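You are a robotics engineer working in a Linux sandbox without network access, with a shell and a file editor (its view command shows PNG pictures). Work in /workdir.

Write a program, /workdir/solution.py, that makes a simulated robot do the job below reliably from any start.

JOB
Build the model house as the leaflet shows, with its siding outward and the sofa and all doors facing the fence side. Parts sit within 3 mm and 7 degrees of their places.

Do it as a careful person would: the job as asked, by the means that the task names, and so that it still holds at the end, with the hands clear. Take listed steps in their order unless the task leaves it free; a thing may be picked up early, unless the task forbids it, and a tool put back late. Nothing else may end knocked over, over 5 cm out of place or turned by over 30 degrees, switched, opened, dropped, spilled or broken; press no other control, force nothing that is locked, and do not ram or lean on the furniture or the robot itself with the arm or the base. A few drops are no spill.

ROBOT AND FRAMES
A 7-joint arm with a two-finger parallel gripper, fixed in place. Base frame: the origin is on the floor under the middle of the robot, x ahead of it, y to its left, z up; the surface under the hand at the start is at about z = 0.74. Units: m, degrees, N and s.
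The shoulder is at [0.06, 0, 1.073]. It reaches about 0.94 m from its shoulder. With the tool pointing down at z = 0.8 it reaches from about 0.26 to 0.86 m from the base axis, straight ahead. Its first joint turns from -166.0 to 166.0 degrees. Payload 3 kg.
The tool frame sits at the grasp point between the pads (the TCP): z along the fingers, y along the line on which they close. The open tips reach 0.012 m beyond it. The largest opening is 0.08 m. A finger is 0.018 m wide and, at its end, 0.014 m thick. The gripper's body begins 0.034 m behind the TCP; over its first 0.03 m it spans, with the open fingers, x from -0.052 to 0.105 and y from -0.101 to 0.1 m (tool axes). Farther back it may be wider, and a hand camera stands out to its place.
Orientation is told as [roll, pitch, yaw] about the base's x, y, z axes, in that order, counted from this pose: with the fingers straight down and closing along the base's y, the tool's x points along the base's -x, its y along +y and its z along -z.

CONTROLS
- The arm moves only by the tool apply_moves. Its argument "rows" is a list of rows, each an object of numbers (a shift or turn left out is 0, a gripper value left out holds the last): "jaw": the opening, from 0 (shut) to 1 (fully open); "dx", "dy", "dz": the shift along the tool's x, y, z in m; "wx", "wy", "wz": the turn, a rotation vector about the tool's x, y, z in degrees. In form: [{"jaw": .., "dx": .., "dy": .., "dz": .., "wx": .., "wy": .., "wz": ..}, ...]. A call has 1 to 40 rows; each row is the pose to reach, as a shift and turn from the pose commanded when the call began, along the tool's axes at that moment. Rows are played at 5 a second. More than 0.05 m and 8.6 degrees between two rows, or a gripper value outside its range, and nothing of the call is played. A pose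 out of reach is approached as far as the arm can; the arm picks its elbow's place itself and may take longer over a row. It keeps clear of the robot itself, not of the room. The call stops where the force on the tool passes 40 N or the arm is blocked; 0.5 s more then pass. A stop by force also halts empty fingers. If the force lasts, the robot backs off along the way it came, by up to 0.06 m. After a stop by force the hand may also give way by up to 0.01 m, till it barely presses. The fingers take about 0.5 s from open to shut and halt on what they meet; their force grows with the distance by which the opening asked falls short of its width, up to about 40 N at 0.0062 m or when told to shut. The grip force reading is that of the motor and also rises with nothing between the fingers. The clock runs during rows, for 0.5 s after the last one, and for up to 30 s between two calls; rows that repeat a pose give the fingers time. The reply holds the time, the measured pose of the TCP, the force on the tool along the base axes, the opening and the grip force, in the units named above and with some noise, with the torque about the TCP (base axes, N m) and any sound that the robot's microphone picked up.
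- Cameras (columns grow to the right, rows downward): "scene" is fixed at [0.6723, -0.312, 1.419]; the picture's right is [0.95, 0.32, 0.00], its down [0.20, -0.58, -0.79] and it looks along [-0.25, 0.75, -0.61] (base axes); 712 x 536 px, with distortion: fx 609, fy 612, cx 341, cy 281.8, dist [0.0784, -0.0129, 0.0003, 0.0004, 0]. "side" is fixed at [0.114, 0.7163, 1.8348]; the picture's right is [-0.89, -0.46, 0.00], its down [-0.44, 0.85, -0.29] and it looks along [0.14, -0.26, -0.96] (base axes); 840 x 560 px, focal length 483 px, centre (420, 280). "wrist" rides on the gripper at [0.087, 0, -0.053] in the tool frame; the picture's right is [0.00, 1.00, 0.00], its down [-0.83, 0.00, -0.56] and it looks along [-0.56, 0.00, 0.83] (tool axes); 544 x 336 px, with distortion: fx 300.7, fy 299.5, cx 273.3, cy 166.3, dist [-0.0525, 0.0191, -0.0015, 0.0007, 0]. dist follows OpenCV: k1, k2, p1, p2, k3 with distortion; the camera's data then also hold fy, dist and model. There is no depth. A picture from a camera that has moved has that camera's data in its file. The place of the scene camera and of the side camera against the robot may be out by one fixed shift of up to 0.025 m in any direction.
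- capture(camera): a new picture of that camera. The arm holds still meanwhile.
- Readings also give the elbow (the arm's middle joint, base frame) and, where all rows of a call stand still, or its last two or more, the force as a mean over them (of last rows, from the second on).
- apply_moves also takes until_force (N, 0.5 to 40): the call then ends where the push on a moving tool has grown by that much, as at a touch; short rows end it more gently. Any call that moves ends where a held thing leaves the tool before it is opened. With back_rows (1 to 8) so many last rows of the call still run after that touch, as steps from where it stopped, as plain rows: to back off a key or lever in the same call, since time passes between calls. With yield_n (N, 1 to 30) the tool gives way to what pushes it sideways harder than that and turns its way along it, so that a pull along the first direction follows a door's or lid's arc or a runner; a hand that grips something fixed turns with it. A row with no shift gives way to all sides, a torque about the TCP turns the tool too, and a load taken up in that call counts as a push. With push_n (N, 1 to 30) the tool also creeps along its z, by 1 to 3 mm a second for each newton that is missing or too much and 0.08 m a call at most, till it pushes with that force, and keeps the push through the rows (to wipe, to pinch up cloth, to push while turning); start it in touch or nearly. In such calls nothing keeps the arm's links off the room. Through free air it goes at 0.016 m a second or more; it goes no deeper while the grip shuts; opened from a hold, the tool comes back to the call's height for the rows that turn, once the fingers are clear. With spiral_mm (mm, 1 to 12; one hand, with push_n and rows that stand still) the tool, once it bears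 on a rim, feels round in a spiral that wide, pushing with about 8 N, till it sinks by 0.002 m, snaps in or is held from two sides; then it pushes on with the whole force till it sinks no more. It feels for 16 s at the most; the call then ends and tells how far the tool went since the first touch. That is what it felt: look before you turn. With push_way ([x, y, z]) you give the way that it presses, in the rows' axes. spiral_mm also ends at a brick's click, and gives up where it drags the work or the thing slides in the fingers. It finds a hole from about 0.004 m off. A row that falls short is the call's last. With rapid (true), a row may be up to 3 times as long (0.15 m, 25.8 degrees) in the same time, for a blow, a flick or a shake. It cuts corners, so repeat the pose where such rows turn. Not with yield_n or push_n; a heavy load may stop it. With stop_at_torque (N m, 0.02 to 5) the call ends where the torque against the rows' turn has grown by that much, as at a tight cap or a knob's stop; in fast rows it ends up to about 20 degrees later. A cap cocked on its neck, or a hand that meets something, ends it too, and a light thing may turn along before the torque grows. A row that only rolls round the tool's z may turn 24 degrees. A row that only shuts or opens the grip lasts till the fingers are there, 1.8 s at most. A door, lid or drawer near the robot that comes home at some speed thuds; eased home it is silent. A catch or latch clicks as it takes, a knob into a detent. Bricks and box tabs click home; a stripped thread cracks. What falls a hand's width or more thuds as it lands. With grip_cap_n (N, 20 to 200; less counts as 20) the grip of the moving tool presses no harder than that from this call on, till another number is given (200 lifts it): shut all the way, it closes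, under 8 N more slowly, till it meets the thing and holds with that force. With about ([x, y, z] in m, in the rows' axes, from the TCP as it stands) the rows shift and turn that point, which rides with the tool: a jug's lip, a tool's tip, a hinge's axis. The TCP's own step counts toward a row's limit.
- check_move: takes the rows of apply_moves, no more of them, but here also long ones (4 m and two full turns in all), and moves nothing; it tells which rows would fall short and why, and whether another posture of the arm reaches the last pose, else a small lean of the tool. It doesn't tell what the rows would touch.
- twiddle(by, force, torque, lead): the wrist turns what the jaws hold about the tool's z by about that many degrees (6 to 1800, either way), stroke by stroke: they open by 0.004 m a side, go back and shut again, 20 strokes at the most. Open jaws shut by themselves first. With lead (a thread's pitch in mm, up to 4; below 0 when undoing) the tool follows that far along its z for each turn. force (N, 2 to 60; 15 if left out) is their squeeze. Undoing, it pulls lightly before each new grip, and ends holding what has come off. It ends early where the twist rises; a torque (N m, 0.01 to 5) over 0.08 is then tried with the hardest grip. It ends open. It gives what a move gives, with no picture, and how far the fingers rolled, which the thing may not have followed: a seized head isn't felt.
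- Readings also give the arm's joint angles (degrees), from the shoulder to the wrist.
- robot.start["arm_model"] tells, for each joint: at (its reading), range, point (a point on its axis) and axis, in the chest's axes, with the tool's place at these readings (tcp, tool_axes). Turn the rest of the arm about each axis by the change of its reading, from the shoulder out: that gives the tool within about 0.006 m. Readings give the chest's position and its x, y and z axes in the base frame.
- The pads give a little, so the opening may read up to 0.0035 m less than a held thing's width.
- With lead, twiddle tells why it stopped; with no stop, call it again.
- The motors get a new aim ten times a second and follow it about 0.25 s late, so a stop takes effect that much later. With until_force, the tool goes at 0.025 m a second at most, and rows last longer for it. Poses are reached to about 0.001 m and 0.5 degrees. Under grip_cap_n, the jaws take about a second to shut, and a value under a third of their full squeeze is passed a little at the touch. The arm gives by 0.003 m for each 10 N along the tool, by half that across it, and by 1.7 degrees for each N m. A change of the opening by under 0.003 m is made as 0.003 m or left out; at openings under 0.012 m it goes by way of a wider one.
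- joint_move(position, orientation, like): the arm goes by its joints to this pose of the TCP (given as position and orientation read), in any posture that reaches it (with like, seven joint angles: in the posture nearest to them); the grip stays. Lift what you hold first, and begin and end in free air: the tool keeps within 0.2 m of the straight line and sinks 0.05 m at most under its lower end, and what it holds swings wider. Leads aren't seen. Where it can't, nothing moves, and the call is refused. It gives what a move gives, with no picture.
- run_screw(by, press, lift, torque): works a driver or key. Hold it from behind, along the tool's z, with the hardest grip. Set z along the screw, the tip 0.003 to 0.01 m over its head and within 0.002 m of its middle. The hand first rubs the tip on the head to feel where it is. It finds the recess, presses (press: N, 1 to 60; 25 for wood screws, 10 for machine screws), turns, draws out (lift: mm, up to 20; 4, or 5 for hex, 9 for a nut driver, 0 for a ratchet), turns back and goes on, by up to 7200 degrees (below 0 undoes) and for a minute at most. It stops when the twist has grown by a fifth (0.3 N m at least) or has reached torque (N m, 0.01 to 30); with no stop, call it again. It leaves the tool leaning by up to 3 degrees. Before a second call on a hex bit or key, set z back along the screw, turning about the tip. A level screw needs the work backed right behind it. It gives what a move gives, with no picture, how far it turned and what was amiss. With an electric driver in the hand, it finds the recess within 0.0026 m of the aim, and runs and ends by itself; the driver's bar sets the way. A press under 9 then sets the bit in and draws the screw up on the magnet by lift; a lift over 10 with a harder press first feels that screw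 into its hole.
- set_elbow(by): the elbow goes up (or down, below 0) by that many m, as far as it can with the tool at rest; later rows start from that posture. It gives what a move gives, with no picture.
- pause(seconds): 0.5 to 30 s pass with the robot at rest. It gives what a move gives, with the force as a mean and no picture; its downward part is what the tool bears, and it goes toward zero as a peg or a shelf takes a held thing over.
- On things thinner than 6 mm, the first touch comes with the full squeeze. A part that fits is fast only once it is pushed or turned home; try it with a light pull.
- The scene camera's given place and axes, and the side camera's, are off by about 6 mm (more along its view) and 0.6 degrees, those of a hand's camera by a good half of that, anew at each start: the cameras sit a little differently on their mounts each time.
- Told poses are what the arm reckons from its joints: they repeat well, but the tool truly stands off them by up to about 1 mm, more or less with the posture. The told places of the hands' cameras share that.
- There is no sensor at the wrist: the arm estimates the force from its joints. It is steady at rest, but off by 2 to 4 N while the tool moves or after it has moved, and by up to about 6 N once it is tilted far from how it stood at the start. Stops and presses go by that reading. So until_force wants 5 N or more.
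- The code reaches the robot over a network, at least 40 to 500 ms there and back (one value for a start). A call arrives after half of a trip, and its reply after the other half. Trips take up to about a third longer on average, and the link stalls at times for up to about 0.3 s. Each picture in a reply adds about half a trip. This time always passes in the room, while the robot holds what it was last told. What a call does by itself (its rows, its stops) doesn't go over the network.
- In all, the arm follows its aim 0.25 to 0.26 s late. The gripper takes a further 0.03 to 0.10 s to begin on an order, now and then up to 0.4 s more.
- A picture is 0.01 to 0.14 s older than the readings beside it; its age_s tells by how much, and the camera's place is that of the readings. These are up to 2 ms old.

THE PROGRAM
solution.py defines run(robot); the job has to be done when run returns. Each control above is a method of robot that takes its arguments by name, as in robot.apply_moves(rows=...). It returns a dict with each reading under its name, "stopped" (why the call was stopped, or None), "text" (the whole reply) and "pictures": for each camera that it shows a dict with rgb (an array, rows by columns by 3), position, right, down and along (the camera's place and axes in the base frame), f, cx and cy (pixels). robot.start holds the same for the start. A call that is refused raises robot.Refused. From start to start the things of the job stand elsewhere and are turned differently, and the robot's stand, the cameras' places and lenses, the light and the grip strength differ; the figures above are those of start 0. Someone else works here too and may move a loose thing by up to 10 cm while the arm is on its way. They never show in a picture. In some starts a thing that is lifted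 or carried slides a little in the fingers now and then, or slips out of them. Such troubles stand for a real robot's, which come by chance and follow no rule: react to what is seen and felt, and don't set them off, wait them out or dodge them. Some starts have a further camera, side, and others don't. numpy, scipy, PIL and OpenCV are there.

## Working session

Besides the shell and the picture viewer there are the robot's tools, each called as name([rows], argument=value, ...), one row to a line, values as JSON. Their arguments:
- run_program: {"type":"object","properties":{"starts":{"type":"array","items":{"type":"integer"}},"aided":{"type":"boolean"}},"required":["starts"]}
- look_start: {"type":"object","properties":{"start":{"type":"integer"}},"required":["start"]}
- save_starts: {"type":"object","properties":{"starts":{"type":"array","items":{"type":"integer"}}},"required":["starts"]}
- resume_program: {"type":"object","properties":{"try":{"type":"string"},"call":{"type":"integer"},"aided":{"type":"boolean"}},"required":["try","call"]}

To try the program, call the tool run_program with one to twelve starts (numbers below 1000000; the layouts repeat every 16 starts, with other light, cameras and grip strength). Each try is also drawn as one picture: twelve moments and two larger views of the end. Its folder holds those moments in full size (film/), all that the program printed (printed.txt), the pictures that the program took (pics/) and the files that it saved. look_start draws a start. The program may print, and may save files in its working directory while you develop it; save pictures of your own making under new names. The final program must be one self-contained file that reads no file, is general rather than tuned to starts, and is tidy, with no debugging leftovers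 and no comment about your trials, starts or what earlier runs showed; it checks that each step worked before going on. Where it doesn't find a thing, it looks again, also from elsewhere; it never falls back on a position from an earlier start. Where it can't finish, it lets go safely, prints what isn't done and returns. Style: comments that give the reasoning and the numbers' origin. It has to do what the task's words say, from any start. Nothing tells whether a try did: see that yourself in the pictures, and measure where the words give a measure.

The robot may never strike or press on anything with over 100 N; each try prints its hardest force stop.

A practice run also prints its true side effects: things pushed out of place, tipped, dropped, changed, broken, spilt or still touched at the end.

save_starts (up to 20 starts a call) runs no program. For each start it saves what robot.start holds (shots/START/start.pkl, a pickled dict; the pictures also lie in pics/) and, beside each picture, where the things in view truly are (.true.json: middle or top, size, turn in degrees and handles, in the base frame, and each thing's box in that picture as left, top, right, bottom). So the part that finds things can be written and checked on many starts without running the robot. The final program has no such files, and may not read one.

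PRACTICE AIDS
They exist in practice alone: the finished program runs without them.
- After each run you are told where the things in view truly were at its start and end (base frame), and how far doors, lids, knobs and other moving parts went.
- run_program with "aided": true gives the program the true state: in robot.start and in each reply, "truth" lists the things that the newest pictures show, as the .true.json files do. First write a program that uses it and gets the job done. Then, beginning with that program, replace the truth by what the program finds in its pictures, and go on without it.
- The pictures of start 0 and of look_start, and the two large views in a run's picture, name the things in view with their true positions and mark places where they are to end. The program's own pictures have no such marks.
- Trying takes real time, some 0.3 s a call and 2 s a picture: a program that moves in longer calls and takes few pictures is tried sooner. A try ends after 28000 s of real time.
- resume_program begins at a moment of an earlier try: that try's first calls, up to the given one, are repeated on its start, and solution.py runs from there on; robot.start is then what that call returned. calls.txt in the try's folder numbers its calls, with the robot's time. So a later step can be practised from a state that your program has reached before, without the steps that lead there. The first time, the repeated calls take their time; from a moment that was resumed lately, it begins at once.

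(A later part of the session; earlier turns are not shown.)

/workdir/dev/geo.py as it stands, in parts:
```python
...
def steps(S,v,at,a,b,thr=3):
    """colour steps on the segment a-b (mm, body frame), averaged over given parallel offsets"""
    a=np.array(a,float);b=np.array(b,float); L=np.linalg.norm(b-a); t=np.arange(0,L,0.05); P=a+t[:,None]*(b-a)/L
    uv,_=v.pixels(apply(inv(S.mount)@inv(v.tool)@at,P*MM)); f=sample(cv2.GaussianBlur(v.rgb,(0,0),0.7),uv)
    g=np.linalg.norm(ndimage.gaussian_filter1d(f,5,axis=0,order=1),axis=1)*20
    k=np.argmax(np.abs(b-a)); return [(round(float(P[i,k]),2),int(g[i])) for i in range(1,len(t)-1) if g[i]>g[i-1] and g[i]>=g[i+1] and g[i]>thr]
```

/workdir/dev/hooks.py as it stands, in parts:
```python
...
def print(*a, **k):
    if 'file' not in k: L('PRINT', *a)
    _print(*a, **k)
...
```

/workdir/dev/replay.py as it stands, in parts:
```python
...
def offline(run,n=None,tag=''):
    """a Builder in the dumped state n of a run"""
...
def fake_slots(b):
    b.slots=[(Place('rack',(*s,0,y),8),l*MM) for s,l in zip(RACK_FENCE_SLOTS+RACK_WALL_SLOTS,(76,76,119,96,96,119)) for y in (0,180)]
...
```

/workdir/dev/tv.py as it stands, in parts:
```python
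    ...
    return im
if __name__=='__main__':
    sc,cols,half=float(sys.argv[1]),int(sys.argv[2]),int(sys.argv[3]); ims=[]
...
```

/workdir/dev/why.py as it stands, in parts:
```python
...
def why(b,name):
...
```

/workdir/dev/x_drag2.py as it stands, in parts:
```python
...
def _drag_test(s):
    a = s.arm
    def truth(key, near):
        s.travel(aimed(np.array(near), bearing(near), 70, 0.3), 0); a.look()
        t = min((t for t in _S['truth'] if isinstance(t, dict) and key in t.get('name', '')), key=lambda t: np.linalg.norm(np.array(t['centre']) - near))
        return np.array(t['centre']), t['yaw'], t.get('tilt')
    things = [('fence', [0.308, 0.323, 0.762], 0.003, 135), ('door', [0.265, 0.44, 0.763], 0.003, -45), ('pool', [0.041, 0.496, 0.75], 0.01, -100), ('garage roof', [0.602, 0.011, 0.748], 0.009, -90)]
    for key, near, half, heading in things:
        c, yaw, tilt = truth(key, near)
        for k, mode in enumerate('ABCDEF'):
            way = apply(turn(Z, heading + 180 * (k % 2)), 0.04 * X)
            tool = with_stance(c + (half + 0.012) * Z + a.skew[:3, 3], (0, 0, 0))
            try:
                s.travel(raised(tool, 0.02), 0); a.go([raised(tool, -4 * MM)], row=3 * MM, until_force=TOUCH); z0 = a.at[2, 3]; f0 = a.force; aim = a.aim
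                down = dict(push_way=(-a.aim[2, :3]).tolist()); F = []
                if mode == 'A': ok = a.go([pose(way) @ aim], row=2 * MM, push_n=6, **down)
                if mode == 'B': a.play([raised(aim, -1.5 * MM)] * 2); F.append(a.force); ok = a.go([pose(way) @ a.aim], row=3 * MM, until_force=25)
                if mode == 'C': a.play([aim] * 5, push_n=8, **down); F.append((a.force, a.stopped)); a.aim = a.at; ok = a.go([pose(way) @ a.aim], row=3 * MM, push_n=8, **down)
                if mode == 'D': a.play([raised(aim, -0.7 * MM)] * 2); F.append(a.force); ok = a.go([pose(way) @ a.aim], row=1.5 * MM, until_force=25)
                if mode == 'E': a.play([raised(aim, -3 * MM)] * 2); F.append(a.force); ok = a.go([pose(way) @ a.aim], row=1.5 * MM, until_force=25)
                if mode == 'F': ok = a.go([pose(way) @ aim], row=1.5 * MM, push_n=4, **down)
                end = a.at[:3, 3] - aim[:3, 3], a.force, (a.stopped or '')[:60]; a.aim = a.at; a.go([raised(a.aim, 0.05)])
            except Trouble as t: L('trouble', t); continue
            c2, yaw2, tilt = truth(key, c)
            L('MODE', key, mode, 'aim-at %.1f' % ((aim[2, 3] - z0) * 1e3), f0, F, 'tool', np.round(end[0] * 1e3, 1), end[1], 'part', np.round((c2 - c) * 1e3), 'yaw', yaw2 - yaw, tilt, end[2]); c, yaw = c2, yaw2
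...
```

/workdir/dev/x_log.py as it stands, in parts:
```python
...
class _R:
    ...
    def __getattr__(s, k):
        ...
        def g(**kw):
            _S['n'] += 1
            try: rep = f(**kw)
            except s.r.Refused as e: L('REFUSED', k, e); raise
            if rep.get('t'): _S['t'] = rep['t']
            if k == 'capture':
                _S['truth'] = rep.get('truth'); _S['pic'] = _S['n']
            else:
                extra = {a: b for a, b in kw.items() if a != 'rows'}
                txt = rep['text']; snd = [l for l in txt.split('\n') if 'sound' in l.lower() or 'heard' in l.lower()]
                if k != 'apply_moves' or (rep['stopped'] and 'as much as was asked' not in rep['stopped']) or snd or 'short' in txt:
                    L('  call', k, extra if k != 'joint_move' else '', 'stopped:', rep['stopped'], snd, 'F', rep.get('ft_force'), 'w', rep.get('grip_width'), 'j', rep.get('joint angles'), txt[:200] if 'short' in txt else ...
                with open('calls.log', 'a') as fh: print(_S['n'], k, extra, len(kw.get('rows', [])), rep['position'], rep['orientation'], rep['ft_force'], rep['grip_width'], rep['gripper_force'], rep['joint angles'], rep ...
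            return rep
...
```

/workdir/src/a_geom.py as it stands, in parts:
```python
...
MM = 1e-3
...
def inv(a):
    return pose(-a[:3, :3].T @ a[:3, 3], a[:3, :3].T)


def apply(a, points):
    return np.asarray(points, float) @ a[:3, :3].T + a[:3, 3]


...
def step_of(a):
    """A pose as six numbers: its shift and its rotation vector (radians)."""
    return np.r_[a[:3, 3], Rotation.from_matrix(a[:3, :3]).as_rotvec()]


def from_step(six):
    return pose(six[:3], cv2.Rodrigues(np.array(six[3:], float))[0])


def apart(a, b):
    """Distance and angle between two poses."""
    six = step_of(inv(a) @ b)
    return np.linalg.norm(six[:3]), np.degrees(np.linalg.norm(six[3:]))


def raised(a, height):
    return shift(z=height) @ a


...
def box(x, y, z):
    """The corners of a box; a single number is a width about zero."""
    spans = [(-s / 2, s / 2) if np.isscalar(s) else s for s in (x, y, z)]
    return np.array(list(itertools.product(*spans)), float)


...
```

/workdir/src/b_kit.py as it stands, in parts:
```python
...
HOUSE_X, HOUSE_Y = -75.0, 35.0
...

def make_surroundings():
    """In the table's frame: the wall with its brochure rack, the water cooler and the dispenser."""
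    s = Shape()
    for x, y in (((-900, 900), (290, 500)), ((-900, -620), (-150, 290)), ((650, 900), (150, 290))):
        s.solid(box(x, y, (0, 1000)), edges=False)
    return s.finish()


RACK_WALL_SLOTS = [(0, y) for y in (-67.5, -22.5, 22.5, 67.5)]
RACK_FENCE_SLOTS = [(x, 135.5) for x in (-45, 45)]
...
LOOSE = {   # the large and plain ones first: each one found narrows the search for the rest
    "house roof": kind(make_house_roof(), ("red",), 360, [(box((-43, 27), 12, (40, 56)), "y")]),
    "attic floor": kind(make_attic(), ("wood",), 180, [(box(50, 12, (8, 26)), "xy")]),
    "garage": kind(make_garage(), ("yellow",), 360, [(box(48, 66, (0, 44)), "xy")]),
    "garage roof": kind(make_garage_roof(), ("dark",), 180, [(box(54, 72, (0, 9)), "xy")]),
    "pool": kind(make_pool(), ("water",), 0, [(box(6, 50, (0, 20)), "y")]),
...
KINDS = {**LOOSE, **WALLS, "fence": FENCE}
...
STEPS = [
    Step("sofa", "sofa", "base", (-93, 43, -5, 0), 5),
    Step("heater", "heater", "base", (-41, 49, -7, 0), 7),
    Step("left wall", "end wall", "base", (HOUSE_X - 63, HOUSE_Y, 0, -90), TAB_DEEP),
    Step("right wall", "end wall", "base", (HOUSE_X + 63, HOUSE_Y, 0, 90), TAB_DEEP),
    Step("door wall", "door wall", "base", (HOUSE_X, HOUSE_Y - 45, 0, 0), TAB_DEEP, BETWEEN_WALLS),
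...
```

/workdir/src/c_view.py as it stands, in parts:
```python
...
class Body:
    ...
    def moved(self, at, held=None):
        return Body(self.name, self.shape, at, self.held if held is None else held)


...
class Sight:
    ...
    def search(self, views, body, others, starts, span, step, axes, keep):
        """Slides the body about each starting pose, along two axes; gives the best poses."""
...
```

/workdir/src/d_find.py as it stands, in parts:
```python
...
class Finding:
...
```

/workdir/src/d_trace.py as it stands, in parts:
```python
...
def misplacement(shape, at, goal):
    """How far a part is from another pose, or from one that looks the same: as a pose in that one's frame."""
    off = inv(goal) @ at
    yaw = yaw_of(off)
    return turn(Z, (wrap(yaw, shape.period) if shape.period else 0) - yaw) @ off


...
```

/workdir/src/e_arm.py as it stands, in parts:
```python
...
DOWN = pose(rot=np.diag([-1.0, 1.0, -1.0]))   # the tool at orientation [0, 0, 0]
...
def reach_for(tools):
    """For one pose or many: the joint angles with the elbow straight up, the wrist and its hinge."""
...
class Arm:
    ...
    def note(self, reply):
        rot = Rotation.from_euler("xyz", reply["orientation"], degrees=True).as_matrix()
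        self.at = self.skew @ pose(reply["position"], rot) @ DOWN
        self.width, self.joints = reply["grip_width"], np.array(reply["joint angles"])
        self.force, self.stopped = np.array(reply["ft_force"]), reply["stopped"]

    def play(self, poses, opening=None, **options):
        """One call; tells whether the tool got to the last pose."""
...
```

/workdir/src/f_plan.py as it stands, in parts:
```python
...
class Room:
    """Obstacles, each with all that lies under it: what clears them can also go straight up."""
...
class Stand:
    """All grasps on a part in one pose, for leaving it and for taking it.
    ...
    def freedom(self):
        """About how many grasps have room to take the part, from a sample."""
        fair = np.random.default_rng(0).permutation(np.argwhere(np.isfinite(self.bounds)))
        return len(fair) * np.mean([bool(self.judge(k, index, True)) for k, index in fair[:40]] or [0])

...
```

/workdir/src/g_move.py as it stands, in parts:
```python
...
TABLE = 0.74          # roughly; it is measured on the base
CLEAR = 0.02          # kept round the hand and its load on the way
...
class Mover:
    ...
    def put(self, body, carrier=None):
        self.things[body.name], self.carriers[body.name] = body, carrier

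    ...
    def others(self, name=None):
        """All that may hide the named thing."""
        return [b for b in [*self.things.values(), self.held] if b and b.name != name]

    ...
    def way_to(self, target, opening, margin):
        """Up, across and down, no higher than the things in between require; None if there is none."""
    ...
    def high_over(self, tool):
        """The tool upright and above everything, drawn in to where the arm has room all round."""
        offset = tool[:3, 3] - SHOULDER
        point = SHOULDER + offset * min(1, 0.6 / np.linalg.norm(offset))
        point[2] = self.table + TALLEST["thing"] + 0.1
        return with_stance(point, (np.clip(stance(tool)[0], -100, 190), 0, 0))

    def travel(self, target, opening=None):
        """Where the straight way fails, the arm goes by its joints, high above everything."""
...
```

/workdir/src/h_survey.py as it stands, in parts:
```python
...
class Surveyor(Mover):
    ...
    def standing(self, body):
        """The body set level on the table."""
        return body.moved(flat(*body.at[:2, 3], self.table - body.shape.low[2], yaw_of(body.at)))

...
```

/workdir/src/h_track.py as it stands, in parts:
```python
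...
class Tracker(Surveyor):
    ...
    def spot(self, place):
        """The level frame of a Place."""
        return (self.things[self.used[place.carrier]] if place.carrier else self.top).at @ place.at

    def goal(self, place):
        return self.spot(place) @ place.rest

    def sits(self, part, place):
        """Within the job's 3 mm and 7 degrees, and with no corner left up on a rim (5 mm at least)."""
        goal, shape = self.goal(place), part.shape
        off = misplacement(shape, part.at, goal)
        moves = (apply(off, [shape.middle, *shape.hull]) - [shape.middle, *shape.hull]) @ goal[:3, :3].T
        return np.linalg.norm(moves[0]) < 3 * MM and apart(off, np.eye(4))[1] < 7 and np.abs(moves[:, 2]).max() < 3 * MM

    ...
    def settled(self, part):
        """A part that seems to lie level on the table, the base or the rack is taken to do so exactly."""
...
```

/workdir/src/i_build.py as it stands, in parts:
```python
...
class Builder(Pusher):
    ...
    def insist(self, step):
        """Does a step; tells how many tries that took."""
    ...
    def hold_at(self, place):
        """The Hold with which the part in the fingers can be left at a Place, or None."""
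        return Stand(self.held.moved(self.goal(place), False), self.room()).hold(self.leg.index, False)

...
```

View /tmp/a.png

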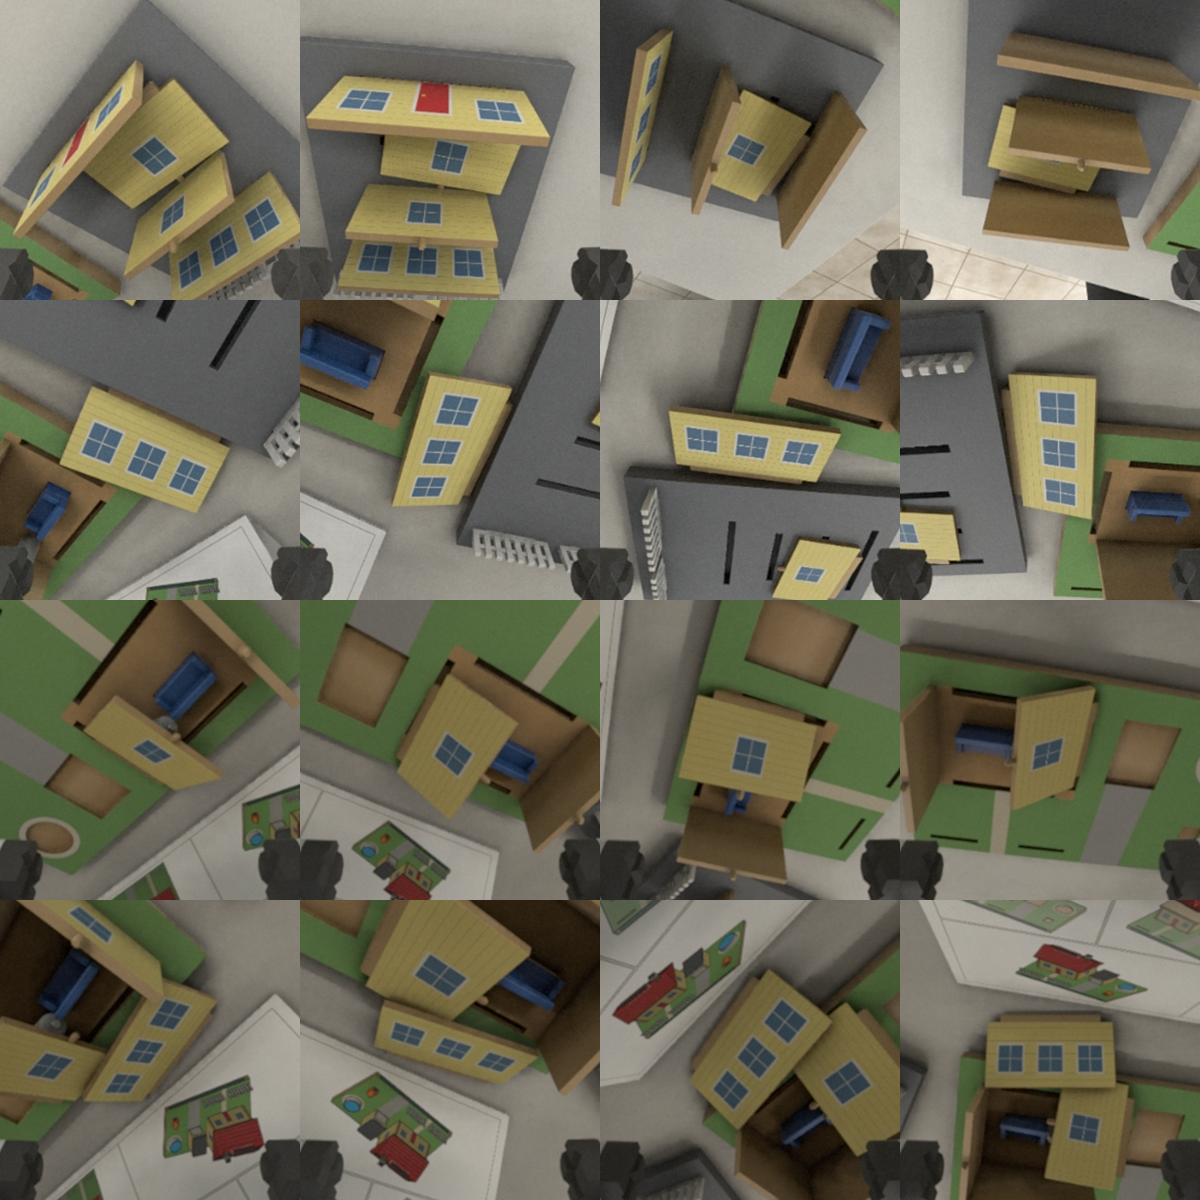

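```bash
cd /workdir; cat > dev/slips.py <<'E'
import glob,re,sys
for f in sorted(glob.glob('/workdir/runs/0[2-9]*/log.txt')):
    if f.split('/')[3]<(sys.argv[1] if len(sys.argv)>1 else '020'): continue
    L=open(f).read().split('\n'); takes=0; out=[]; last=''
    for i,l in enumerate(L):
        if 'TAKE' in l: takes+=1; last=re.search(r'TAKE (.*?) c\d.* (w\d+ a\d+)',l).groups()
        if 'PRINT' in l and 'slipped' in l and 'TEST DROP' not in L[i-1]:
            nxt=[x for x in L[i:i+40] if ' trace ' in x][:2]
            out.append('%s(%s)#%d %s'%(*last,takes,re.search(r'\[[^\]]*\] up \[[^\]]*\]',nxt[-1][20:]).group(0) if nxt else ''))
    print(f.split('/')[3],'takes',takes,'slips',len(out)); [print('     ',o) for o in out]
E
python dev/slips.py
```

```text
020_start12 takes 8 slips 1
      garage(w66 a256)#8 [0.329 0.531 0.782] up [-0. -0.  1.]
020_start13 takes 7 slips 1
      wall 1(w6 a256)#5 [0.086 0.617 0.785] up [0. 0. 1.]
020_start14 takes 16 slips 0
020_start15 takes 9 slips 1
      wall 2(w6 a256)#3 [0.282 0.582 0.795] up [ 0.1  -0.    0.99]
020_start17 takes 16 slips 0
020_start18 takes 9 slips 1
      garage(w66 a256)#7 [0.599 0.209 0.762] up [-0. -0.  1.]
020_start20 takes 10 slips 0
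020_start23 takes 7 slips 1
      wall 1(w6 a256)#6 [-0.037  0.604  0.785] up [0. 0. 1.]
020_start24 takes 8 slips 0
020_start25 takes 16 slips 0
020_start26 takes 9 slips 0
020_start27 takes 1 slips 0
021_start17 takes 0 slips 0
022_start28 takes 17 slips 0
022_start29 takes 13 slips 0
022_start31 takes 17 slips 0
022_start34 takes 16 slips 0
022_start41 takes 0 slips 0
024_start196 takes 16 slips 0
024_start199 takes 17 slips 0
024_start200 takes 18 slips 0
024_start201 takes 17 slips 0
024_start205 takes 16 slips 0
025_start205 takes 2 slips 0
026_start205 takes 0 slips 0
027_start208 takes 16 slips 0
027_start209 takes 16 slips 0
027_start210 takes 16 slips 0
027_start211 takes 18 slips 0
027_start213 takes 17 slips 0
027_start214 takes 18 slips 3
      wall 1(w6 a256)#5 [0.404 0.615 0.793] up [-0.  0.  1.]
      garage roof(w72 a144)#10 [ 0.527 -0.171  0.748] up [-0.05  0.03 -1.  ]
      doghouse(w28 a256)#18 [0.81  0.009 0.754] up [ 0.    1.   -0.01]
028_start218 takes 34 slips 2
      garage(w66 a256)#14 [ 0.615 -0.343  0.761] up [-0. -0.  1.]
      garage(w66 a256)#16 [ 0.502 -0.129  0.762] up [0. 0. 1.]
028_start219 takes 33 slips 0
028_start220 takes 38 slips 7
      garage(w66 a256)#11 [0.359 0.344 0.761] up [0. 0. 1.]
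      garage roof(w72 a160)#21 [0.567 0.097 0.747] up [0.01 0.01 1.  ]
      garage roof(w72 a160)#22 [0.372 0.48  0.769] up [0.01 0.01 1.  ]
      doghouse(w28 a256)#27 [0.692 0.398 0.753] up [ 0.02  1.   -0.02]
      doghouse(w22 a225)#28 [0.674 0.463 0.75 ] up [ 0.67  0.   -0.74]
      doghouse(w28 a256)#31 [0.404 0.384 0.754] up [-0. -0.  1.]
      fence 1(w76 a70)#38 [0.123 0.565 0.77 ] up [0. 0. 1.]
028_start222 takes 19 slips 0
```

```bash
cd /workdir; cat > /tmp/c.py <<'E'
exec(open('/workdir/dev/why.py').read())
for r,n,name in (('028_start219',175,None),('028_start219',385,'wall 4'),('028_start222',132,'wall 3'),('028_start222',179,'wall 4')):
    b=offline(r,n,'room'); fake_slots(b)
    name=name or [x.name for x in b.things.values() if 'wall' in x.name and abs(x.at[2,2])<0.5][0]
    p=b.things[name]; print(r,n,name,'up',p.at[2,:3],'low',apply(p.at,p.shape.hull)[:,2].min()-b.table); why(b,name)
    loose=[x for x in b.others(name) if x.shape in KINDS.values() and x.name not in b.used.values()]
    print('  freedom without loose',Stand(p,Room([x for x in b.others(name) if x not in loose],b.table)).freedom(), 'without all',Stand(p,Room([],b.table)).freedom())
E
python /tmp/c.py
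```

```text
028_start219 175 wall 2 up [ 0.003 -1.    -0.005] low 0.017871799629720964
grasps 5782 pass cheap 461
{'fingers:wall 3': 44, 'fingers:wall 1': 77, 'fingers:rack': 340} {'fingers:wall 3': np.float64(-2.8), 'fingers:wall 1': np.float64(-2.9), 'fingers:rack': np.float64(-3.1)}
  freedom without loose 0.0 without all 461.0
028_start219 385 wall 4 up [ 0.047 -0.939  0.34 ] low -0.0005933570352305573
grasps 5842 pass cheap 403
{'fingers:rack': 403} {'fingers:rack': -9}
  freedom without loose 0.0 without all 0.0
028_start222 132 wall 3 up [ 0.041 -0.815  0.578] low 0.016918976160070542
grasps 5782 pass cheap 228
{'fingers:base': 228} {'fingers:base': np.float64(-7.0)}
  freedom without loose 0.0 without all 228.0
028_start222 179 wall 4 up [-0.004 -0.869  0.494] low -0.0011434829396953505
grasps 5842 pass cheap 94
{'fingers:wall 3': 4, 'fingers:leaflet': 90} {'fingers:wall 3': -9, 'fingers:leaflet': -9}
  freedom without loose 0.0 without all 0.0
```

```bash
cd /workdir; cat dev/kin.py; sed -n 1,94p src/a_geom.py; python -c "import mujoco" ; python -c "import pybullet"
```

```text
"""kin.py from to: random drops, recovered with a purely kinematic robot and perfect sight"""
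__name__='x'; exec(open('/workdir/dev/mc.py').read())
RUNS='027_start208 027_start209 027_start210 027_start211 024_start196 027_start213 018_start6 024_start199 024_start200 024_start201 019_start11 022_start28 024_start205 020_start14 022_start31'.split()
def case(seed):
    rng=np.random.default_rng(seed); run=RUNS[rng.integers(len(RUNS))]; step=STEPS[rng.integers(len(STEPS))]; tag='do_'+step.name.replace(' ','_')
    fs=sorted(glob.glob(f'/workdir/runs/{run}/st/*_{tag}.pkl'))
    if not fs: return
    b=offline(run,int(os.path.basename(fs[0])[:3]),tag) if len(os.path.basename(fs[0]).split('_')[0])==3 else None
    if not b: return
    fake_slots(b)
    names=[t.name for t in b.things.values() if t.shape is step.shape and t.name not in b.used.values()]
    if not names: return
    name=min(names,key=lambda n:np.linalg.norm(b.things[n].at[:3,3]-SHOULDER)); part=b.things[name]; sh=part.shape
    a,z=part.at[:3,3],b.goal(step.place)[:3,3]; others=[*b.others(name),b.top]
    rests=OLD_RESTS(sh); thin=sh not in LOOSE.values()
    if thin: rests=[r for r in rests if abs(r[2,1])>0.9]
    if name in ('attic floor','house roof'): rests=rests[:1]
    for _ in range(500):
        share=rng.choice([rng.uniform(),0,1],p=[0.7,0.15,0.15]); p=a+share*(z-a)+rng.normal(size=3)*rng.choice([0.02,0.05])
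        rest=rests[0] if not thin and rng.uniform()<0.5 else rests[rng.integers(len(rests))]
        at=flat(p[0],p[1],2,rng.uniform(0,360))@rest; P=apply(at,skin_of(sh)); low=P[P[:,2]<2.0015]
        ends=P*[1,1,0]+[0,0,0.5]; eye=np.r_[p[:2],100]; H=100-99.5*cast(eye,ends,others)[0]; drop=(P[:,2]-H).min(); lowH=H[P[:,2]<2.0015]
        on=low[np.abs(2-drop-lowH)<0.002]
        if len(on)<0.7*len(low) or 2-drop>0.9 or 2-drop<0.7: continue
        at=raised(at,-drop); t=cast(eye,apply(at,sh.middle)[None]*[1,1,0]+[0,0,0.5],[b.things['leaflet']])[0][0]
        if t<1: continue
        b.put(part.moved(at)); b.used[step.name]=name; return b,run,step,name
class KinArm:
    def __init__(s,aim): s.aim=s.at=aim; s.width=0.08; s.notes=[]
    def raise_elbow(s): pass
    def go(s,path,opening=None,row=0,**o):
        if o: s.notes.append('creep')
        s.aim=s.at=path[-1]; s.width=s.width if opening is None else opening; return True
    def jump(s,t): s.notes.append('jump'); s.aim=s.at=t; return True
def recover_sim(b,step,name,log):
    b.arm=KinArm(b.high_over(pose(b.things[name].at[:3,3])@DOWN)); n=[0]
    def push_clear(part):
        n[0]+=1
        if n[0]>3: raise Trouble('PUSH LOOP')
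        first,last=b.plan_push(part)
        b.travel(raised(first,0.03),0); b.arm.aim=raised(last,STANDOFF)
        w=(last-first)[:3,3]; w=w-RUN_UP*unit(w); C=apply(part.at,part.shape.hull)+w; dz=b.floors_under(C.mean(0)[None],name).max()-C[:,2].min()
        log.append('push %.0f lean %.0f'%(1e3*np.linalg.norm(w),np.linalg.norm(stance(first)[1:]))); b.follow(part.moved(pose(w+dz*Z)@part.at))
    def carry(leg,place):
        nm=leg.start.name; b.leg=leg; log.append('%s%.0f>%s'%(nm+':' if nm!=name else '',leg.cost,place.carrier or np.round(place.rest[2,2],1)))
        tool=leg.start.at@leg.take.like@leg.grasp.tool; b.travel(raised(backed(tool),STANDOFF-BACK),leg.take.opening)
        b.held=Body(nm,b.things.pop(nm).shape,inv(leg.grasp.tool),held=True); b.arm.aim=raised(tool,0.045); b.arm.width=leg.grasp.width
        hold=b.hold_at(place); b.travel(raised(b.spot(place)@place.lead_in[0]@place.rest@hold.like@inv(b.held.at),0.02))
        b.arm.aim=raised(backed(b.goal(place)@hold.like@leg.grasp.tool),STANDOFF-BACK); b.put(b.held.moved(b.spot(place)@place.settled@hold.like,False),b.used.get(place.carrier)); b.held=None
    b.push_clear,b.carry,b.find_again=push_clear,carry,lambda *a:None
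    b.do(step); return 'ok'
if sys.argv[1:] and sys.argv[1].isdigit():
    for seed in map(int,sys.argv[1:]) if len(sys.argv)!=3 else range(int(sys.argv[1]),int(sys.argv[2])):
        c=case(seed)
        if not c: continue
        b,run,step,name=c; t=time.time(); part=b.things[name]; log=[]; head='%d %s %s base %s up %s'%(seed,run[4:],step.name,np.round(apply(inv(b.things['base'].at)@part.at,part.shape.middle)/MM).astype(int),np.round(part.at[2,:3]).astype(int))
        try: res=recover_sim(b,step,name,log)
        except Trouble as e: res='TROUBLE '+str(e)
        print(head,'|',res,'|',*log,*b.arm.notes,'%.0fs'%(time.time()-t),flush=True)
import contextlib
import functools
import itertools

import cv2
import numpy as np
from scipy import ndimage
from scipy.sparse.csgraph import dijkstra
from scipy.spatial import ConvexHull, cKDTree
from scipy.spatial.transform import Rotation

MM = 1e-3
X, Y, Z = np.eye(3)


# ---------------------------------------------------------------- poses
# A pose is a 4 x 4 matrix; lengths are in m and angles in degrees.

def pose(p=(0, 0, 0), rot=np.eye(3)):
    out = np.eye(4)
    out[:3, :3], out[:3, 3] = rot, p
    return out


def shift(x=0.0, y=0.0, z=0.0):
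    return pose((x, y, z))


def turn(axis, degrees):
    return pose(rot=cv2.Rodrigues(unit(axis) * np.radians(degrees))[0])


def flat(x, y, z, yaw):
    return shift(x, y, z) @ turn(Z, yaw)


def inv(a):
    return pose(-a[:3, :3].T @ a[:3, 3], a[:3, :3].T)


def apply(a, points):
    return np.asarray(points, float) @ a[:3, :3].T + a[:3, 3]


def unit(v):
    v = np.asarray(v, float)
    return v / np.maximum(np.linalg.norm(v, axis=-1, keepdims=True), 1e-12)


def yaw_of(a):
    return np.degrees(np.arctan2(a[1, 0], a[0, 0]))


def wrap(degrees, period=360.0):
    return (degrees + period / 2) % period - period / 2


def step_of(a):
    """A pose as six numbers: its shift and its rotation vector (radians)."""
    return np.r_[a[:3, 3], Rotation.from_matrix(a[:3, :3]).as_rotvec()]


def from_step(six):
    return pose(six[:3], cv2.Rodrigues(np.array(six[3:], float))[0])


def apart(a, b):
    """Distance and angle between two poses."""
    six = step_of(inv(a) @ b)
    return np.linalg.norm(six[:3]), np.degrees(np.linalg.norm(six[3:]))


def raised(a, height):
    return shift(z=height) @ a


# The six ways in which a box can lie, and all 24 in which it can stand square to the axes.
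SIDES_UP = [np.eye(4), turn(X, 90), turn(X, -90), turn(Y, 90), turn(Y, -90), turn(X, 180)]
SQUARE_TURNS = np.array([(turn(Z, a) @ side)[:3, :3] for side in SIDES_UP for a in range(0, 360, 90)])


# ---------------------------------------------------------------- shapes

def box(x, y, z):
    """The corners of a box; a single number is a width about zero."""
    spans = [(-s / 2, s / 2) if np.isscalar(s) else s for s in (x, y, z)]
    return np.array(list(itertools.product(*spans)), float)


def rect(cx, cy, wide, deep, z):
    return np.array([(cx + i * wide / 2, cy + j * deep / 2, z)
                     for i, j in ((-1, -1), (1, -1), (1, 1), (-1, 1))])

Traceback (most recent call last):
  File "<string>", line 1, in <module>
    import pybullet
ModuleNotFoundError: No module named 'pybullet'
```

```bash
cd /workdir; cat > dev/phys.py <<'E'
"""phys.py from to [kinds]: my own rough physics bench (own part models, perfect sight) for drops and their recovery"""
_ARGS=__import__('sys').argv[1:]; __name__0=__name__; __name__='x'; exec(open('/workdir/dev/why.py').read())
import mujoco
RUNS='027_start208 027_start209 027_start210 027_start211 024_start196 027_start213 018_start6 024_start199 024_start200 024_start201 019_start11 022_start28 024_start205 020_start14 022_start31'.split()
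def _f(a): return ' '.join('%.6f'%v for v in np.ravel(a))
def _quat(at): return np.roll(Rotation.from_matrix(at[:3,:3]).as_quat(),1)
def slab(x,y,thick,holes):
    xs=sorted({*x,*[h[0]+s*h[2]/2 for h in holes for s in(-1,1)]}); out=[]
    for x0,x1 in zip(xs,xs[1:]):
        H=[h for h in holes if abs((x0+x1)/2-h[0])<h[2]/2]; ys=sorted({*y,*[h[1]+s*h[3]/2 for h in H for s in(-1,1)]})
        for y0,y1 in zip(ys,ys[1:]):
            d=max([0]+[h[4] for h in H if abs((y0+y1)/2-h[1])<h[3]/2]); p=[o for o in out if o[1]==x0 and o[2:]==[y0,y1,d]]
            if p: p[0][1]=x1
            else: out.append([x0,x1,y0,y1,d])
    return ''.join('<geom type="box" pos="%s" size="%s"/>'%(_f(np.array([x0+x1,y0+y1,-thick-d])/2e3),_f(np.array([x1-x0,y1-y0,thick-d])/2e3)) for x0,x1,y0,y1,d in out)
hx,hy=HOUSE_X,HOUSE_Y
BASE_G=slab((-165,165),(-105,105),20,[(hx,hy-45,96.6,7.2,9),(hx,hy+45,96.6,7.2,9),(hx-63,hy,7.2,73.6,9),(hx+63,hy,7.2,73.6,9),(-122,-88,51.6,5.9,9),(-28,-88,51.6,5.9,9),(40,45,49.6,67.6,5),(124,-45,23.6,29.6,5),(-93,43,45.6,21.6,5),(124,52,51.6,51.6,5),(-41,49,19.4,19.4,7)])
RACK_G=slab((-88,88),(-89,157),18,[(0,y,l,7.2,9) for (_,y),l in zip(RACK_WALL_SLOTS,(96.6,96.6,96.6,96.6))]+[(x,y,51.6,5.9,9) for x,y in RACK_FENCE_SLOTS])
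class World:
    class Refused(Exception): pass
    def __init__(s,b,tool,mu=0.5):
        A=[];B=[]
        def mesh(c,extra=''): A.append('<mesh name="m%d" vertex="%s"/>'%(len(A),_f(c))); return '<geom type="mesh" mesh="m%d" %s/>'%(len(A)-1,extra)
        s.free=[]; nested={'attic floor','house roof','garage roof','chimney'}; closed='attic floor' in b.used
        for o in b.things.values():
            if o.name=='surroundings': continue
            built=o.name in b.used.values(); loose=o.shape in KINDS.values() and not(built and(o.name in nested or closed and('wall' in o.name or o.name=='garage')))
            at=o.at
            if b.carriers[o.name]=='rack':
                at=min((b.goal(p) for p,_ in b.slots),key=lambda g:apart(g,at)[0]+apart(g,at)[1]/1e3)
            g=BASE_G if o.name=='base' else RACK_G if o.name=='rack' else ''.join(mesh(c) for c in o.shape.corners)
            B.append('<body name="%s" pos="%s" quat="%s">%s%s</body>'%(o.name,_f(at[:3,3]),_f(_quat(at)),'<freejoint/>' if loose else '',g)); s.free+=[o.name]*loose
        H='contype="2" conaffinity="1" density="0"'
        hand=''.join(mesh(c*MM,H) for c in(np.r_[box(36,202,(-35,-34)),box(64,206,(-105,-95))],box((-53,-20),36,(-100,-44)),box((72,106),40,(-75,-36)),box((20,85),30,(-100,-58))))
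        for k,sg in enumerate((1,-1)):
            hand+='<body name="f%d" gravcomp="1"><joint name="j%d" type="slide" axis="0 %d 0" range="0 0.04" damping="120"/><inertial pos="0 0 0" mass="0.1" diaginertia="1e-4 1e-4 1e-4"/>'%(k,k,sg)
            hand+='<geom type="box" pos="0 %f 0.0035" size="0.009 0.0045 0.0085" friction="1.0 0.005 0.0001" condim="4" priority="1" %s/>'%(sg*0.0045,H)+mesh(box(18,(9,14.2),(-5,12))*[1,sg,1]*MM,H)+mesh(np.r_[box(18,(9,16),(-5,-4)),box(21,(17,27),(-34,-19))]*[1,sg,1]*MM,H)+'</body>'
        xml=f'''<mujoco><option timestep="0.001" cone="elliptic" impratio="10" integrator="implicitfast" noslip_iterations="2"><flag multiccd="enable"/></option><default><geom friction="{mu} 0.003 0.0001" density="550" solref="0.003 1" solimp="0.97 0.995 0.0005"/></default>
        <asset>{''.join(A)}</asset><worldbody><geom type="box" size="0.6 0.35 0.02" pos="{_f(b.top.at[:3,3]-0.02*Z)}" quat="{_f(_quat(b.top.at))}"/><geom type="plane" size="3 3 1"/>{''.join(B)}
        <body name="hand" gravcomp="1" pos="{_f(tool[:3,3])}" quat="{_f(_quat(tool))}"><freejoint/><inertial pos="0 0 0" mass="2" diaginertia="0.02 0.02 0.02"/>{hand}</body></worldbody>
        <equality><joint joint1="j0" joint2="j1" solref="0.002 1"/></equality></mujoco>'''
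        s.m=mujoco.MjModel.from_xml_string(xml); s.d=mujoco.MjData(s.m); s.h=s.m.body('hand').id; s.q=s.m.jnt_qposadr[s.m.body_jntadr[s.h]]; s.v=s.m.jnt_dofadr[s.m.body_jntadr[s.h]]
        s.d.qpos[-2:]=0.04; s.cmd=tool; s.jaw=0.08; s.cap=40; s.F=np.zeros(3); s.hardest=0; s.slip_at=None; s.film=None; s.notes=[]; s.holding=None
        mujoco.mj_forward(s.m,s.d); s.run(tool,tool,0.2)
    def pose(s,name): o=s.d.body(name); return pose(o.xpos.copy(),o.xmat.reshape(3,3).copy())
    @property
    def width(s): return s.d.qpos[-2:].sum()
    def run(s,a,z,T,limit=40):
        n=max(1,int(T/0.005)); st=step_of(inv(a)@z); d=s.d
        for i in range(n):
            c=a@from_step(st*(i+1)/n); s.cmd=c; at=s.pose('hand'); e=c@inv(at); s.F=5000*(c-at)[:3,3]
            s.m.dof_damping[s.v:s.v+6]=[200]*3+[1.6]*3
            d.xfrc_applied[s.h]=np.r_[s.F+200*(a[:3,:3]@st[:3])/T,34*cv2.Rodrigues(e[:3,:3])[0].ravel()+1.6*(at[:3,:3]@st[3:])/T]
            if s.slip_at is not None and d.time>s.slip_at: s.jaw=min(0.08,s.width+0.004); s.slip_at=None; s.slipped=True
            f=np.clip((s.jaw-s.width)*12000,-s.cap,20); v=d.qvel[-1]; d.qfrc_applied[-2:]=f if abs(v)<0.08 else np.clip(f,-9,9)
            mujoco.mj_step(s.m,d,5); F=np.linalg.norm(s.F); s.hardest=max(s.hardest,F)
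            if s.film is not None and int(d.time/0.1)!=int((d.time-0.005)/0.1): s.film.append((s.pose('hand'),s.width,{n:s.pose(n) for n in s.free}))
            if F>limit: return False
        return True
    def reply(s,stopped=None):
        at=s.pose('hand'); return dict(position=at[:3,3].tolist(),orientation=Rotation.from_matrix((at@DOWN)[:3,:3]).as_euler('xyz',degrees=True).tolist(),grip_width=s.width,**{'joint angles':reach_for(at)[0].tolist()},ft_force=(-s.F).tolist(),stopped=stopped)
    def apply_moves(s,rows,until_force=None,grip_cap_n=None,push_n=None,**o):
        start=s.cmd; s.cap=min(40,grip_cap_n) if grip_cap_n else s.cap; F0=np.linalg.norm(s.F); s.slipped=False
        if push_n: rows=[dict(zip(('dx','dy','dz','wx','wy','wz'),np.r_[0.005*np.array(o['push_way']),0,0,0]))]; until_force=push_n
        for r in rows:
            to=start@from_step(np.r_[r['dx'],r['dy'],r['dz'],np.radians([r['wx'],r['wy'],r['wz']])]); dist=apart(s.cmd,to)[0]
            if 'jaw' in r and not s.slipped: s.jaw=r['jaw']*0.08
            T=max(0.2,dist/0.025) if until_force else 0.9 if len(rows)==1 and dist<1e-4 else 0.2
            if not s.run(s.cmd,to,T,F0+until_force if until_force else 40):
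                if not until_force: s.notes.append('FORCE STOP'); s.cmd=s.pose('hand')
                s.run(s.cmd,s.cmd,0.3,999); return s.reply('force')
            if s.slipped: s.run(s.cmd,s.cmd,1.0,999); s.jaw=0; s.run(s.cmd,s.cmd,0.6,999); return s.reply('the held thing left the tool')
        s.run(s.cmd,s.cmd,0.15,999); return s.reply()
    def joint_move(s,position,orientation,like):
        t=pose(position,Rotation.from_euler('xyz',orientation,degrees=True).as_matrix())@DOWN; s.notes.append('jump'); s.run(s.cmd,t,3,999); s.run(t,t,0.2,999); return s.reply()
    def set_elbow(s,by): return s.reply()
class Home(Exception): pass
def rig(b,mu=0.5,log=None):
    """gives a Builder the physics bench and perfect sight"""
    tool=b.high_over(pose(b.things['base'].at[:3,3])@DOWN); W=World(b,tool,mu); arm=b.arm; arm.robot=W; arm.skew=np.eye(4); arm.note(W.reply()); arm.aim=tool; arm.gripping=False; arm.look=lambda:None
    log=[] if log is None else log; b.log=log; true=lambda body:body.moved(W.pose(body.name),False)
    b.look_round=b.side_view=lambda *a:[]; b.see_stand=b.see_carrier=lambda *a:None; b.open_to=lambda v,n:n in W.free
    def see_part(v,n): t=true(b.things[n]); m=misplacement(t.shape,t.at,b.things[n].at); ok=apart(m,np.eye(4))[1]<12 and np.linalg.norm(apply(m,t.shape.middle)-t.shape.middle)<0.01; return Finding(t.moved(b.things[n].at@m),ok,ok)
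    def see_held(v,blocked): b.held=b.held.moved(b.held.at@misplacement(b.held.shape,inv(arm.at)@W.pose(b.held.name),b.held.at))
    def seen_at(v,n,p): return b.sits(true(b.things[n]),p)
    def find_again(n,home):
        t=true(b.lost.pop(n)); b.just_found=n
        if t.at[2,3]<0.5: raise Home('OFF TABLE')
        b.put(b.settled(t),'rack' if any(b.sits(t,p) for p,_ in b.slots) else None)
        log.append('[%s@%s up%s]'%(n,np.round(apply(inv(b.things['base'].at)@t.at,t.shape.middle)/MM).astype(int).tolist(),np.round(t.at[2,:3],2).tolist()))
        if not getattr(b,'landed',None): b.landed={k:W.pose(k) for k in W.free}
        if hasattr(b,'on_found'): b.on_found(n)
    b.see_part,b.see_held,b.seen_at,b.find_again=see_part,see_held,seen_at,find_again
    take,push,down=b.take,b.push_clear,b.set_down
    def take2(leg): log.append('take(%s c%.0f w%.0f%s)'%(leg.start.name,leg.cost,leg.grasp.width/MM,' SLANT' if getattr(leg.take,'aslant',0) else '')); take(leg)
    def push2(part): log.append('PUSH'); push(part)
    def down2(place):
        if hasattr(b,'before_down'): b.before_down(place)
        log.append('>%s'%(place.carrier or round(place.rest[2,2],1)))
        if place.carrier and place.carrier!='rack':
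            hold=b.hold_at(place)
            if hold: b.travel(raised(b.spot(place)@place.lead_in[0]@hold.like@inv(b.held.at),0.02)); was=b.held.at; see_held(None,0); off=np.abs(apply(was,b.held.shape.hull)-apply(b.held.at,b.held.shape.hull)).max(); raise Home('ok' if off<0.004 else 'ok(off %.0f)'%(off*1e3))
        down(place)
    b.take,b.push_clear,b.set_down=take2,push2,down2
    globals()['print']=lambda *a,**k: log.append('"%s"'%' '.join(a).split(': ')[-1][:24])
    return W
_print=print
def state(seed,kinds):
    rng=np.random.default_rng(seed); run=RUNS[rng.integers(len(RUNS))]; steps=[s for s in STEPS if any(k in s.name for k in kinds)]; step=steps[rng.integers(len(steps))]; tag='do_'+step.name.replace(' ','_')
    fs=sorted(glob.glob(f'/workdir/runs/{run}/st/???_{tag}.pkl'))
    if not fs: return
    b=offline(run,int(os.path.basename(fs[0])[:3]),tag); fake_slots(b); b.pulled=True; b.used.pop(step.name,None); b.done=[s for s in STEPS if s.name in b.used]
    for s in b.done: b.put(b.things[b.used[s.name]].moved(b.goal(s.place)),b.used[s.place.carrier])
    for o in list(b.things.values()):
        if o.shape in LOOSE.values() and o.name not in b.used.values() and o.at[2,2]>0.99: b.put(b.standing(o))
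    return b,run,step,rng
def drop_case(seed,kinds,film=False):
    c=state(seed,kinds)
    if not c: return
    b,run,step,rng=c; W=rig(b,rng.uniform(0.3,0.7)); W.film=[] if film else None; b.W=W; t=time.time()
    def before_down(place):
        del b.before_down; hold=b.hold_at(place); target=raised(b.spot(place)@place.lead_in[0]@place.rest@hold.like@inv(b.held.at),0.02); path=b.way_to(target,None,CLEAR) or [target]
        T=0.2*(3+sum(max(apart(p,q)[0]/0.045,apart(p,q)[1]/8) for p,q in zip([b.arm.aim]+path,path))); W.slip_at=W.d.time+rng.uniform(0,1.1)*T; b.travel(target); b.arm.play([b.arm.aim]*30)
    b.before_down=before_down
    try: b.insist(step); res='ok(fell home)'
    except Home as e: res=str(e)
    except Trouble as e: res='TROUBLE'
    knocked=[n for n in W.free if n in b.things and n!=b.used.get(step.name) and np.abs(apply(W.pose(n),b.things[n].shape.hull)[:,2].max()-apply(b.things[n].at,b.things[n].shape.hull)[:,2].max())>0.004]
    log=[k for k,_ in itertools.groupby(b.log)]
    _print(seed,run[4:],step.name,'|',res,'|',*[x.replace(' ','') if x[0]=='[' else x for x in log[2:]],*sorted(set(W.notes)),'KNOCKED '+','.join(knocked) if knocked else '','F%.0f %.0fs'%(W.hardest,time.time()-t),flush=True); return b
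if __name__0=='__main__':
    kinds=[a for a in _ARGS if not a.isdigit()] or ['']; nums=[int(a) for a in _ARGS if a.isdigit()]
    for seed in range(*nums) if len(nums)==2 else nums: drop_case(seed,kinds)
E
export OMP_NUM_THREADS=1; timeout 500 python dev/phys.py 0 6 wall
```

```text
0 start205 door wall | ok | [wall1@[-289,-17,24]up[-0.0,-0.0,1.0]] take(wall 1 c0 w6) "it slipped out of the fi" [wall1@[-289,-17,24]up[-0.0,-0.0,1.0]] take(wall 1 c0 w6) >base  F8 17s
1 start199 door wall | ok | [wall1@[-367,-181,25]up[0.0,0.0,1.0]] take(wall 1 c0 w6) "it slipped out of the fi" [wall1@[-352,-172,33]up[0.0,-0.0,1.0]] take(wall 1 c0 w6) >base  F10 16s
2 start205 right wall | ok(fell home) | [wall3@[-327,64,27]up[-0.0,-0.0,1.0]] take(wall 3 c1 w6) "it slipped out of the fi" [wall3@[-12,35,31]up[0.0,0.0,1.0]]  F10 11s
3 start205 left wall | ok(off 62) | [wall2@[-308,24,27]up[-0.0,-0.0,1.0]] take(wall 2 c0 w6) "it slipped out of the fi" [wall2@[-176,35,2]up[0.0,1.0,-0.06]] take(wall 2 c14 w70) >0.0 take(wall 2 c6 w6) "it isn't where it was" [wall2@[408,-56,29]up[-1.0,-0.0,0.0]] take(wall 2 c6 w6) >base  F17 49s
4 start11 window wall | ok | [wall4@[-326,100,26]up[-0.0,-0.0,1.0]] take(wall 4 c1 w6) "it slipped out of the fi" [wall4@[-70,81,46]up[-0.56,0.0,0.83]] take(wall 4 c2 w6) >base  F10 16s
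5 start11 window wall | ok | [wall4@[-326,100,26]up[-0.0,-0.0,1.0]] take(wall 4 c1 w6) "it slipped out of the fi" [wall4@[-169,87,15]up[-0.0,-0.15,0.99]] take(wall 4 c3 w6) >rack take(wall 4 c0 w6) "it isn't where it was" [wall4@[-304,-33,26]up[0.0,0.0,1.0]] take(wall 4 c0 w6) >base  F11 20s
```

```bash
cd /workdir; export OMP_NUM_THREADS=1; cat > /tmp/c.py <<'E'
import sys; sys.argv=['x']; __name__='m'
exec(open('/workdir/dev/phys.py').read())
_am=World.apply_moves
def am(s,rows,**o):
    r=_am(s,rows,**o); _print(len(rows),o,np.round(r['position'],4),'w%.4f'%r['grip_width'],np.round(r['ft_force'],1),r['stopped'],s.pose('wall 1')[:3,3]); return r
World.apply_moves=am
b=drop_case(0,['wall']); _print(b.log)
E
python /tmp/c.py
```

```text
23 {} [0.085 0.617 0.874] w0.0200 [ 0. -0.  0.] None [0.086 0.616 0.757]
1 {} [0.086 0.616 0.874] w0.0200 [-0.  0.  0.] None [0.086 0.616 0.757]
1 {} [0.086 0.616 0.859] w0.0200 [-0.  0.  0.] None [0.086 0.616 0.757]
12 {'until_force': 10} [0.086 0.616 0.814] w0.0200 [-0.  0.  0.] None [0.086 0.616 0.757]
1 {'grip_cap_n': 20} [0.086 0.616 0.814] w0.0059 [0. 0. 0.] None [0.086 0.616 0.757]
3 {} [0.086 0.616 0.82 ] w0.0059 [-0.  -0.  -0.3] None [0.086 0.616 0.763]
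4 {'grip_cap_n': 200} [0.086 0.616 0.859] w0.0058 [-0.  -0.  -0.3] None [0.086 0.616 0.802]
9 {} [0.086 0.616 0.873] w0.0000 [-0. -0. -0.] the held thing left the tool [0.086 0.616 0.757]
1 {} [0.086 0.616 0.874] w0.0200 [-0. -0. -0.] None [0.086 0.616 0.757]
1 {} [0.086 0.616 0.859] w0.0200 [0. 0. 0.] None [0.086 0.616 0.757]
12 {'until_force': 10} [0.086 0.616 0.814] w0.0200 [0. 0. 0.] None [0.086 0.616 0.757]
1 {'grip_cap_n': 20} [0.086 0.616 0.814] w0.0059 [-0. -0.  0.] None [0.086 0.616 0.757]
3 {} [0.086 0.616 0.82 ] w0.0059 [-0.  -0.  -0.3] None [0.086 0.616 0.763]
4 {'grip_cap_n': 200} [0.086 0.616 0.859] w0.0058 [-0.  -0.  -0.3] None [0.086 0.616 0.802]
9 {} [0.245 0.469 0.912] w0.0058 [-0.   0.  -0.3] None [0.242 0.472 0.856]
0 start205 door wall | ok | [wall1@[-289,-17,24]up[-0.0,-0.0,1.0]] take(wall 1 c0 w6) "it slipped out of the fi" [wall1@[-289,-17,24]up[-0.0,-0.0,1.0]] take(wall 1 c0 w6) >base  F8 17s
['take(wall 1 c0 w6)', '"it isn\'t where it was"', '[wall 1@[-289, -17, 24] up[-0.0, -0.0, 1.0]]', 'take(wall 1 c0 w6)', '"it slipped out of the fi"', '[wall 1@[-289, -17, 24] up[-0.0, -0.0, 1.0]]', 'take(wall 1 c0 w6)', '>base']
```

```bash
cd /workdir; export OMP_NUM_THREADS=1; sed -i 's/Finding(t.moved(b.things\[n\].at@m),ok,ok)/Finding(t.moved(b.things[n].at@m),float(ok),float(ok))/' dev/phys.py; sed -i 's/ if x\[0\]==.\[. else x for x in log\[2:\]\]/ if x[0]=="[" else x for x in log[2:]]/' dev/phys.py; (timeout 560 python dev/phys.py 0 25 wall > /tmp/p1.txt 2>&1 &  timeout 560 python dev/phys.py 25 50 wall > /tmp/p2.txt 2>&1; wait); cat /tmp/p1.txt /tmp/p2.txt | cut -c1-260
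```

```text
0 start205 door wall | ok | [wall1@[-289,-17,24]up[-0.0,-0.0,1.0]] take(wall 1 c0 w6) >base  F8 10s
1 start199 door wall | ok | [wall1@[-352,-172,33]up[0.0,-0.0,1.0]] take(wall 1 c0 w6) >base  F10 8s
2 start205 right wall | ok(fell home) | [wall3@[-12,35,31]up[0.0,0.0,1.0]]  F10 8s
3 start205 left wall | ok(off 63) | [wall2@[-176,35,2]up[0.0,1.0,-0.06]] take(wall 2 c14 w70) >0.0 take(wall 2 c6 w6) >base  F17 30s
4 start11 window wall | ok | [wall4@[-70,81,46]up[-0.56,0.0,0.83]] take(wall 4 c2 w6) >base  F10 16s
5 start11 window wall | ok | [wall4@[-169,87,15]up[-0.0,-0.15,0.99]] take(wall 4 c3 w6) >rack take(wall 4 c0 w6) >base  F13 25s
25 start199 left wall | OFF TABLE |  F9 8s
26 start205 right wall | ok | [wall3@[-327,64,27]up[-0.0,0.0,1.0]] take(wall 3 c1 w6) >base  F10 8s
27 start208 door wall | ok | [wall1@[-314,-203,34]up[0.0,-0.0,1.0]] take(wall 1 c0 w6) >base  F10 12s
```

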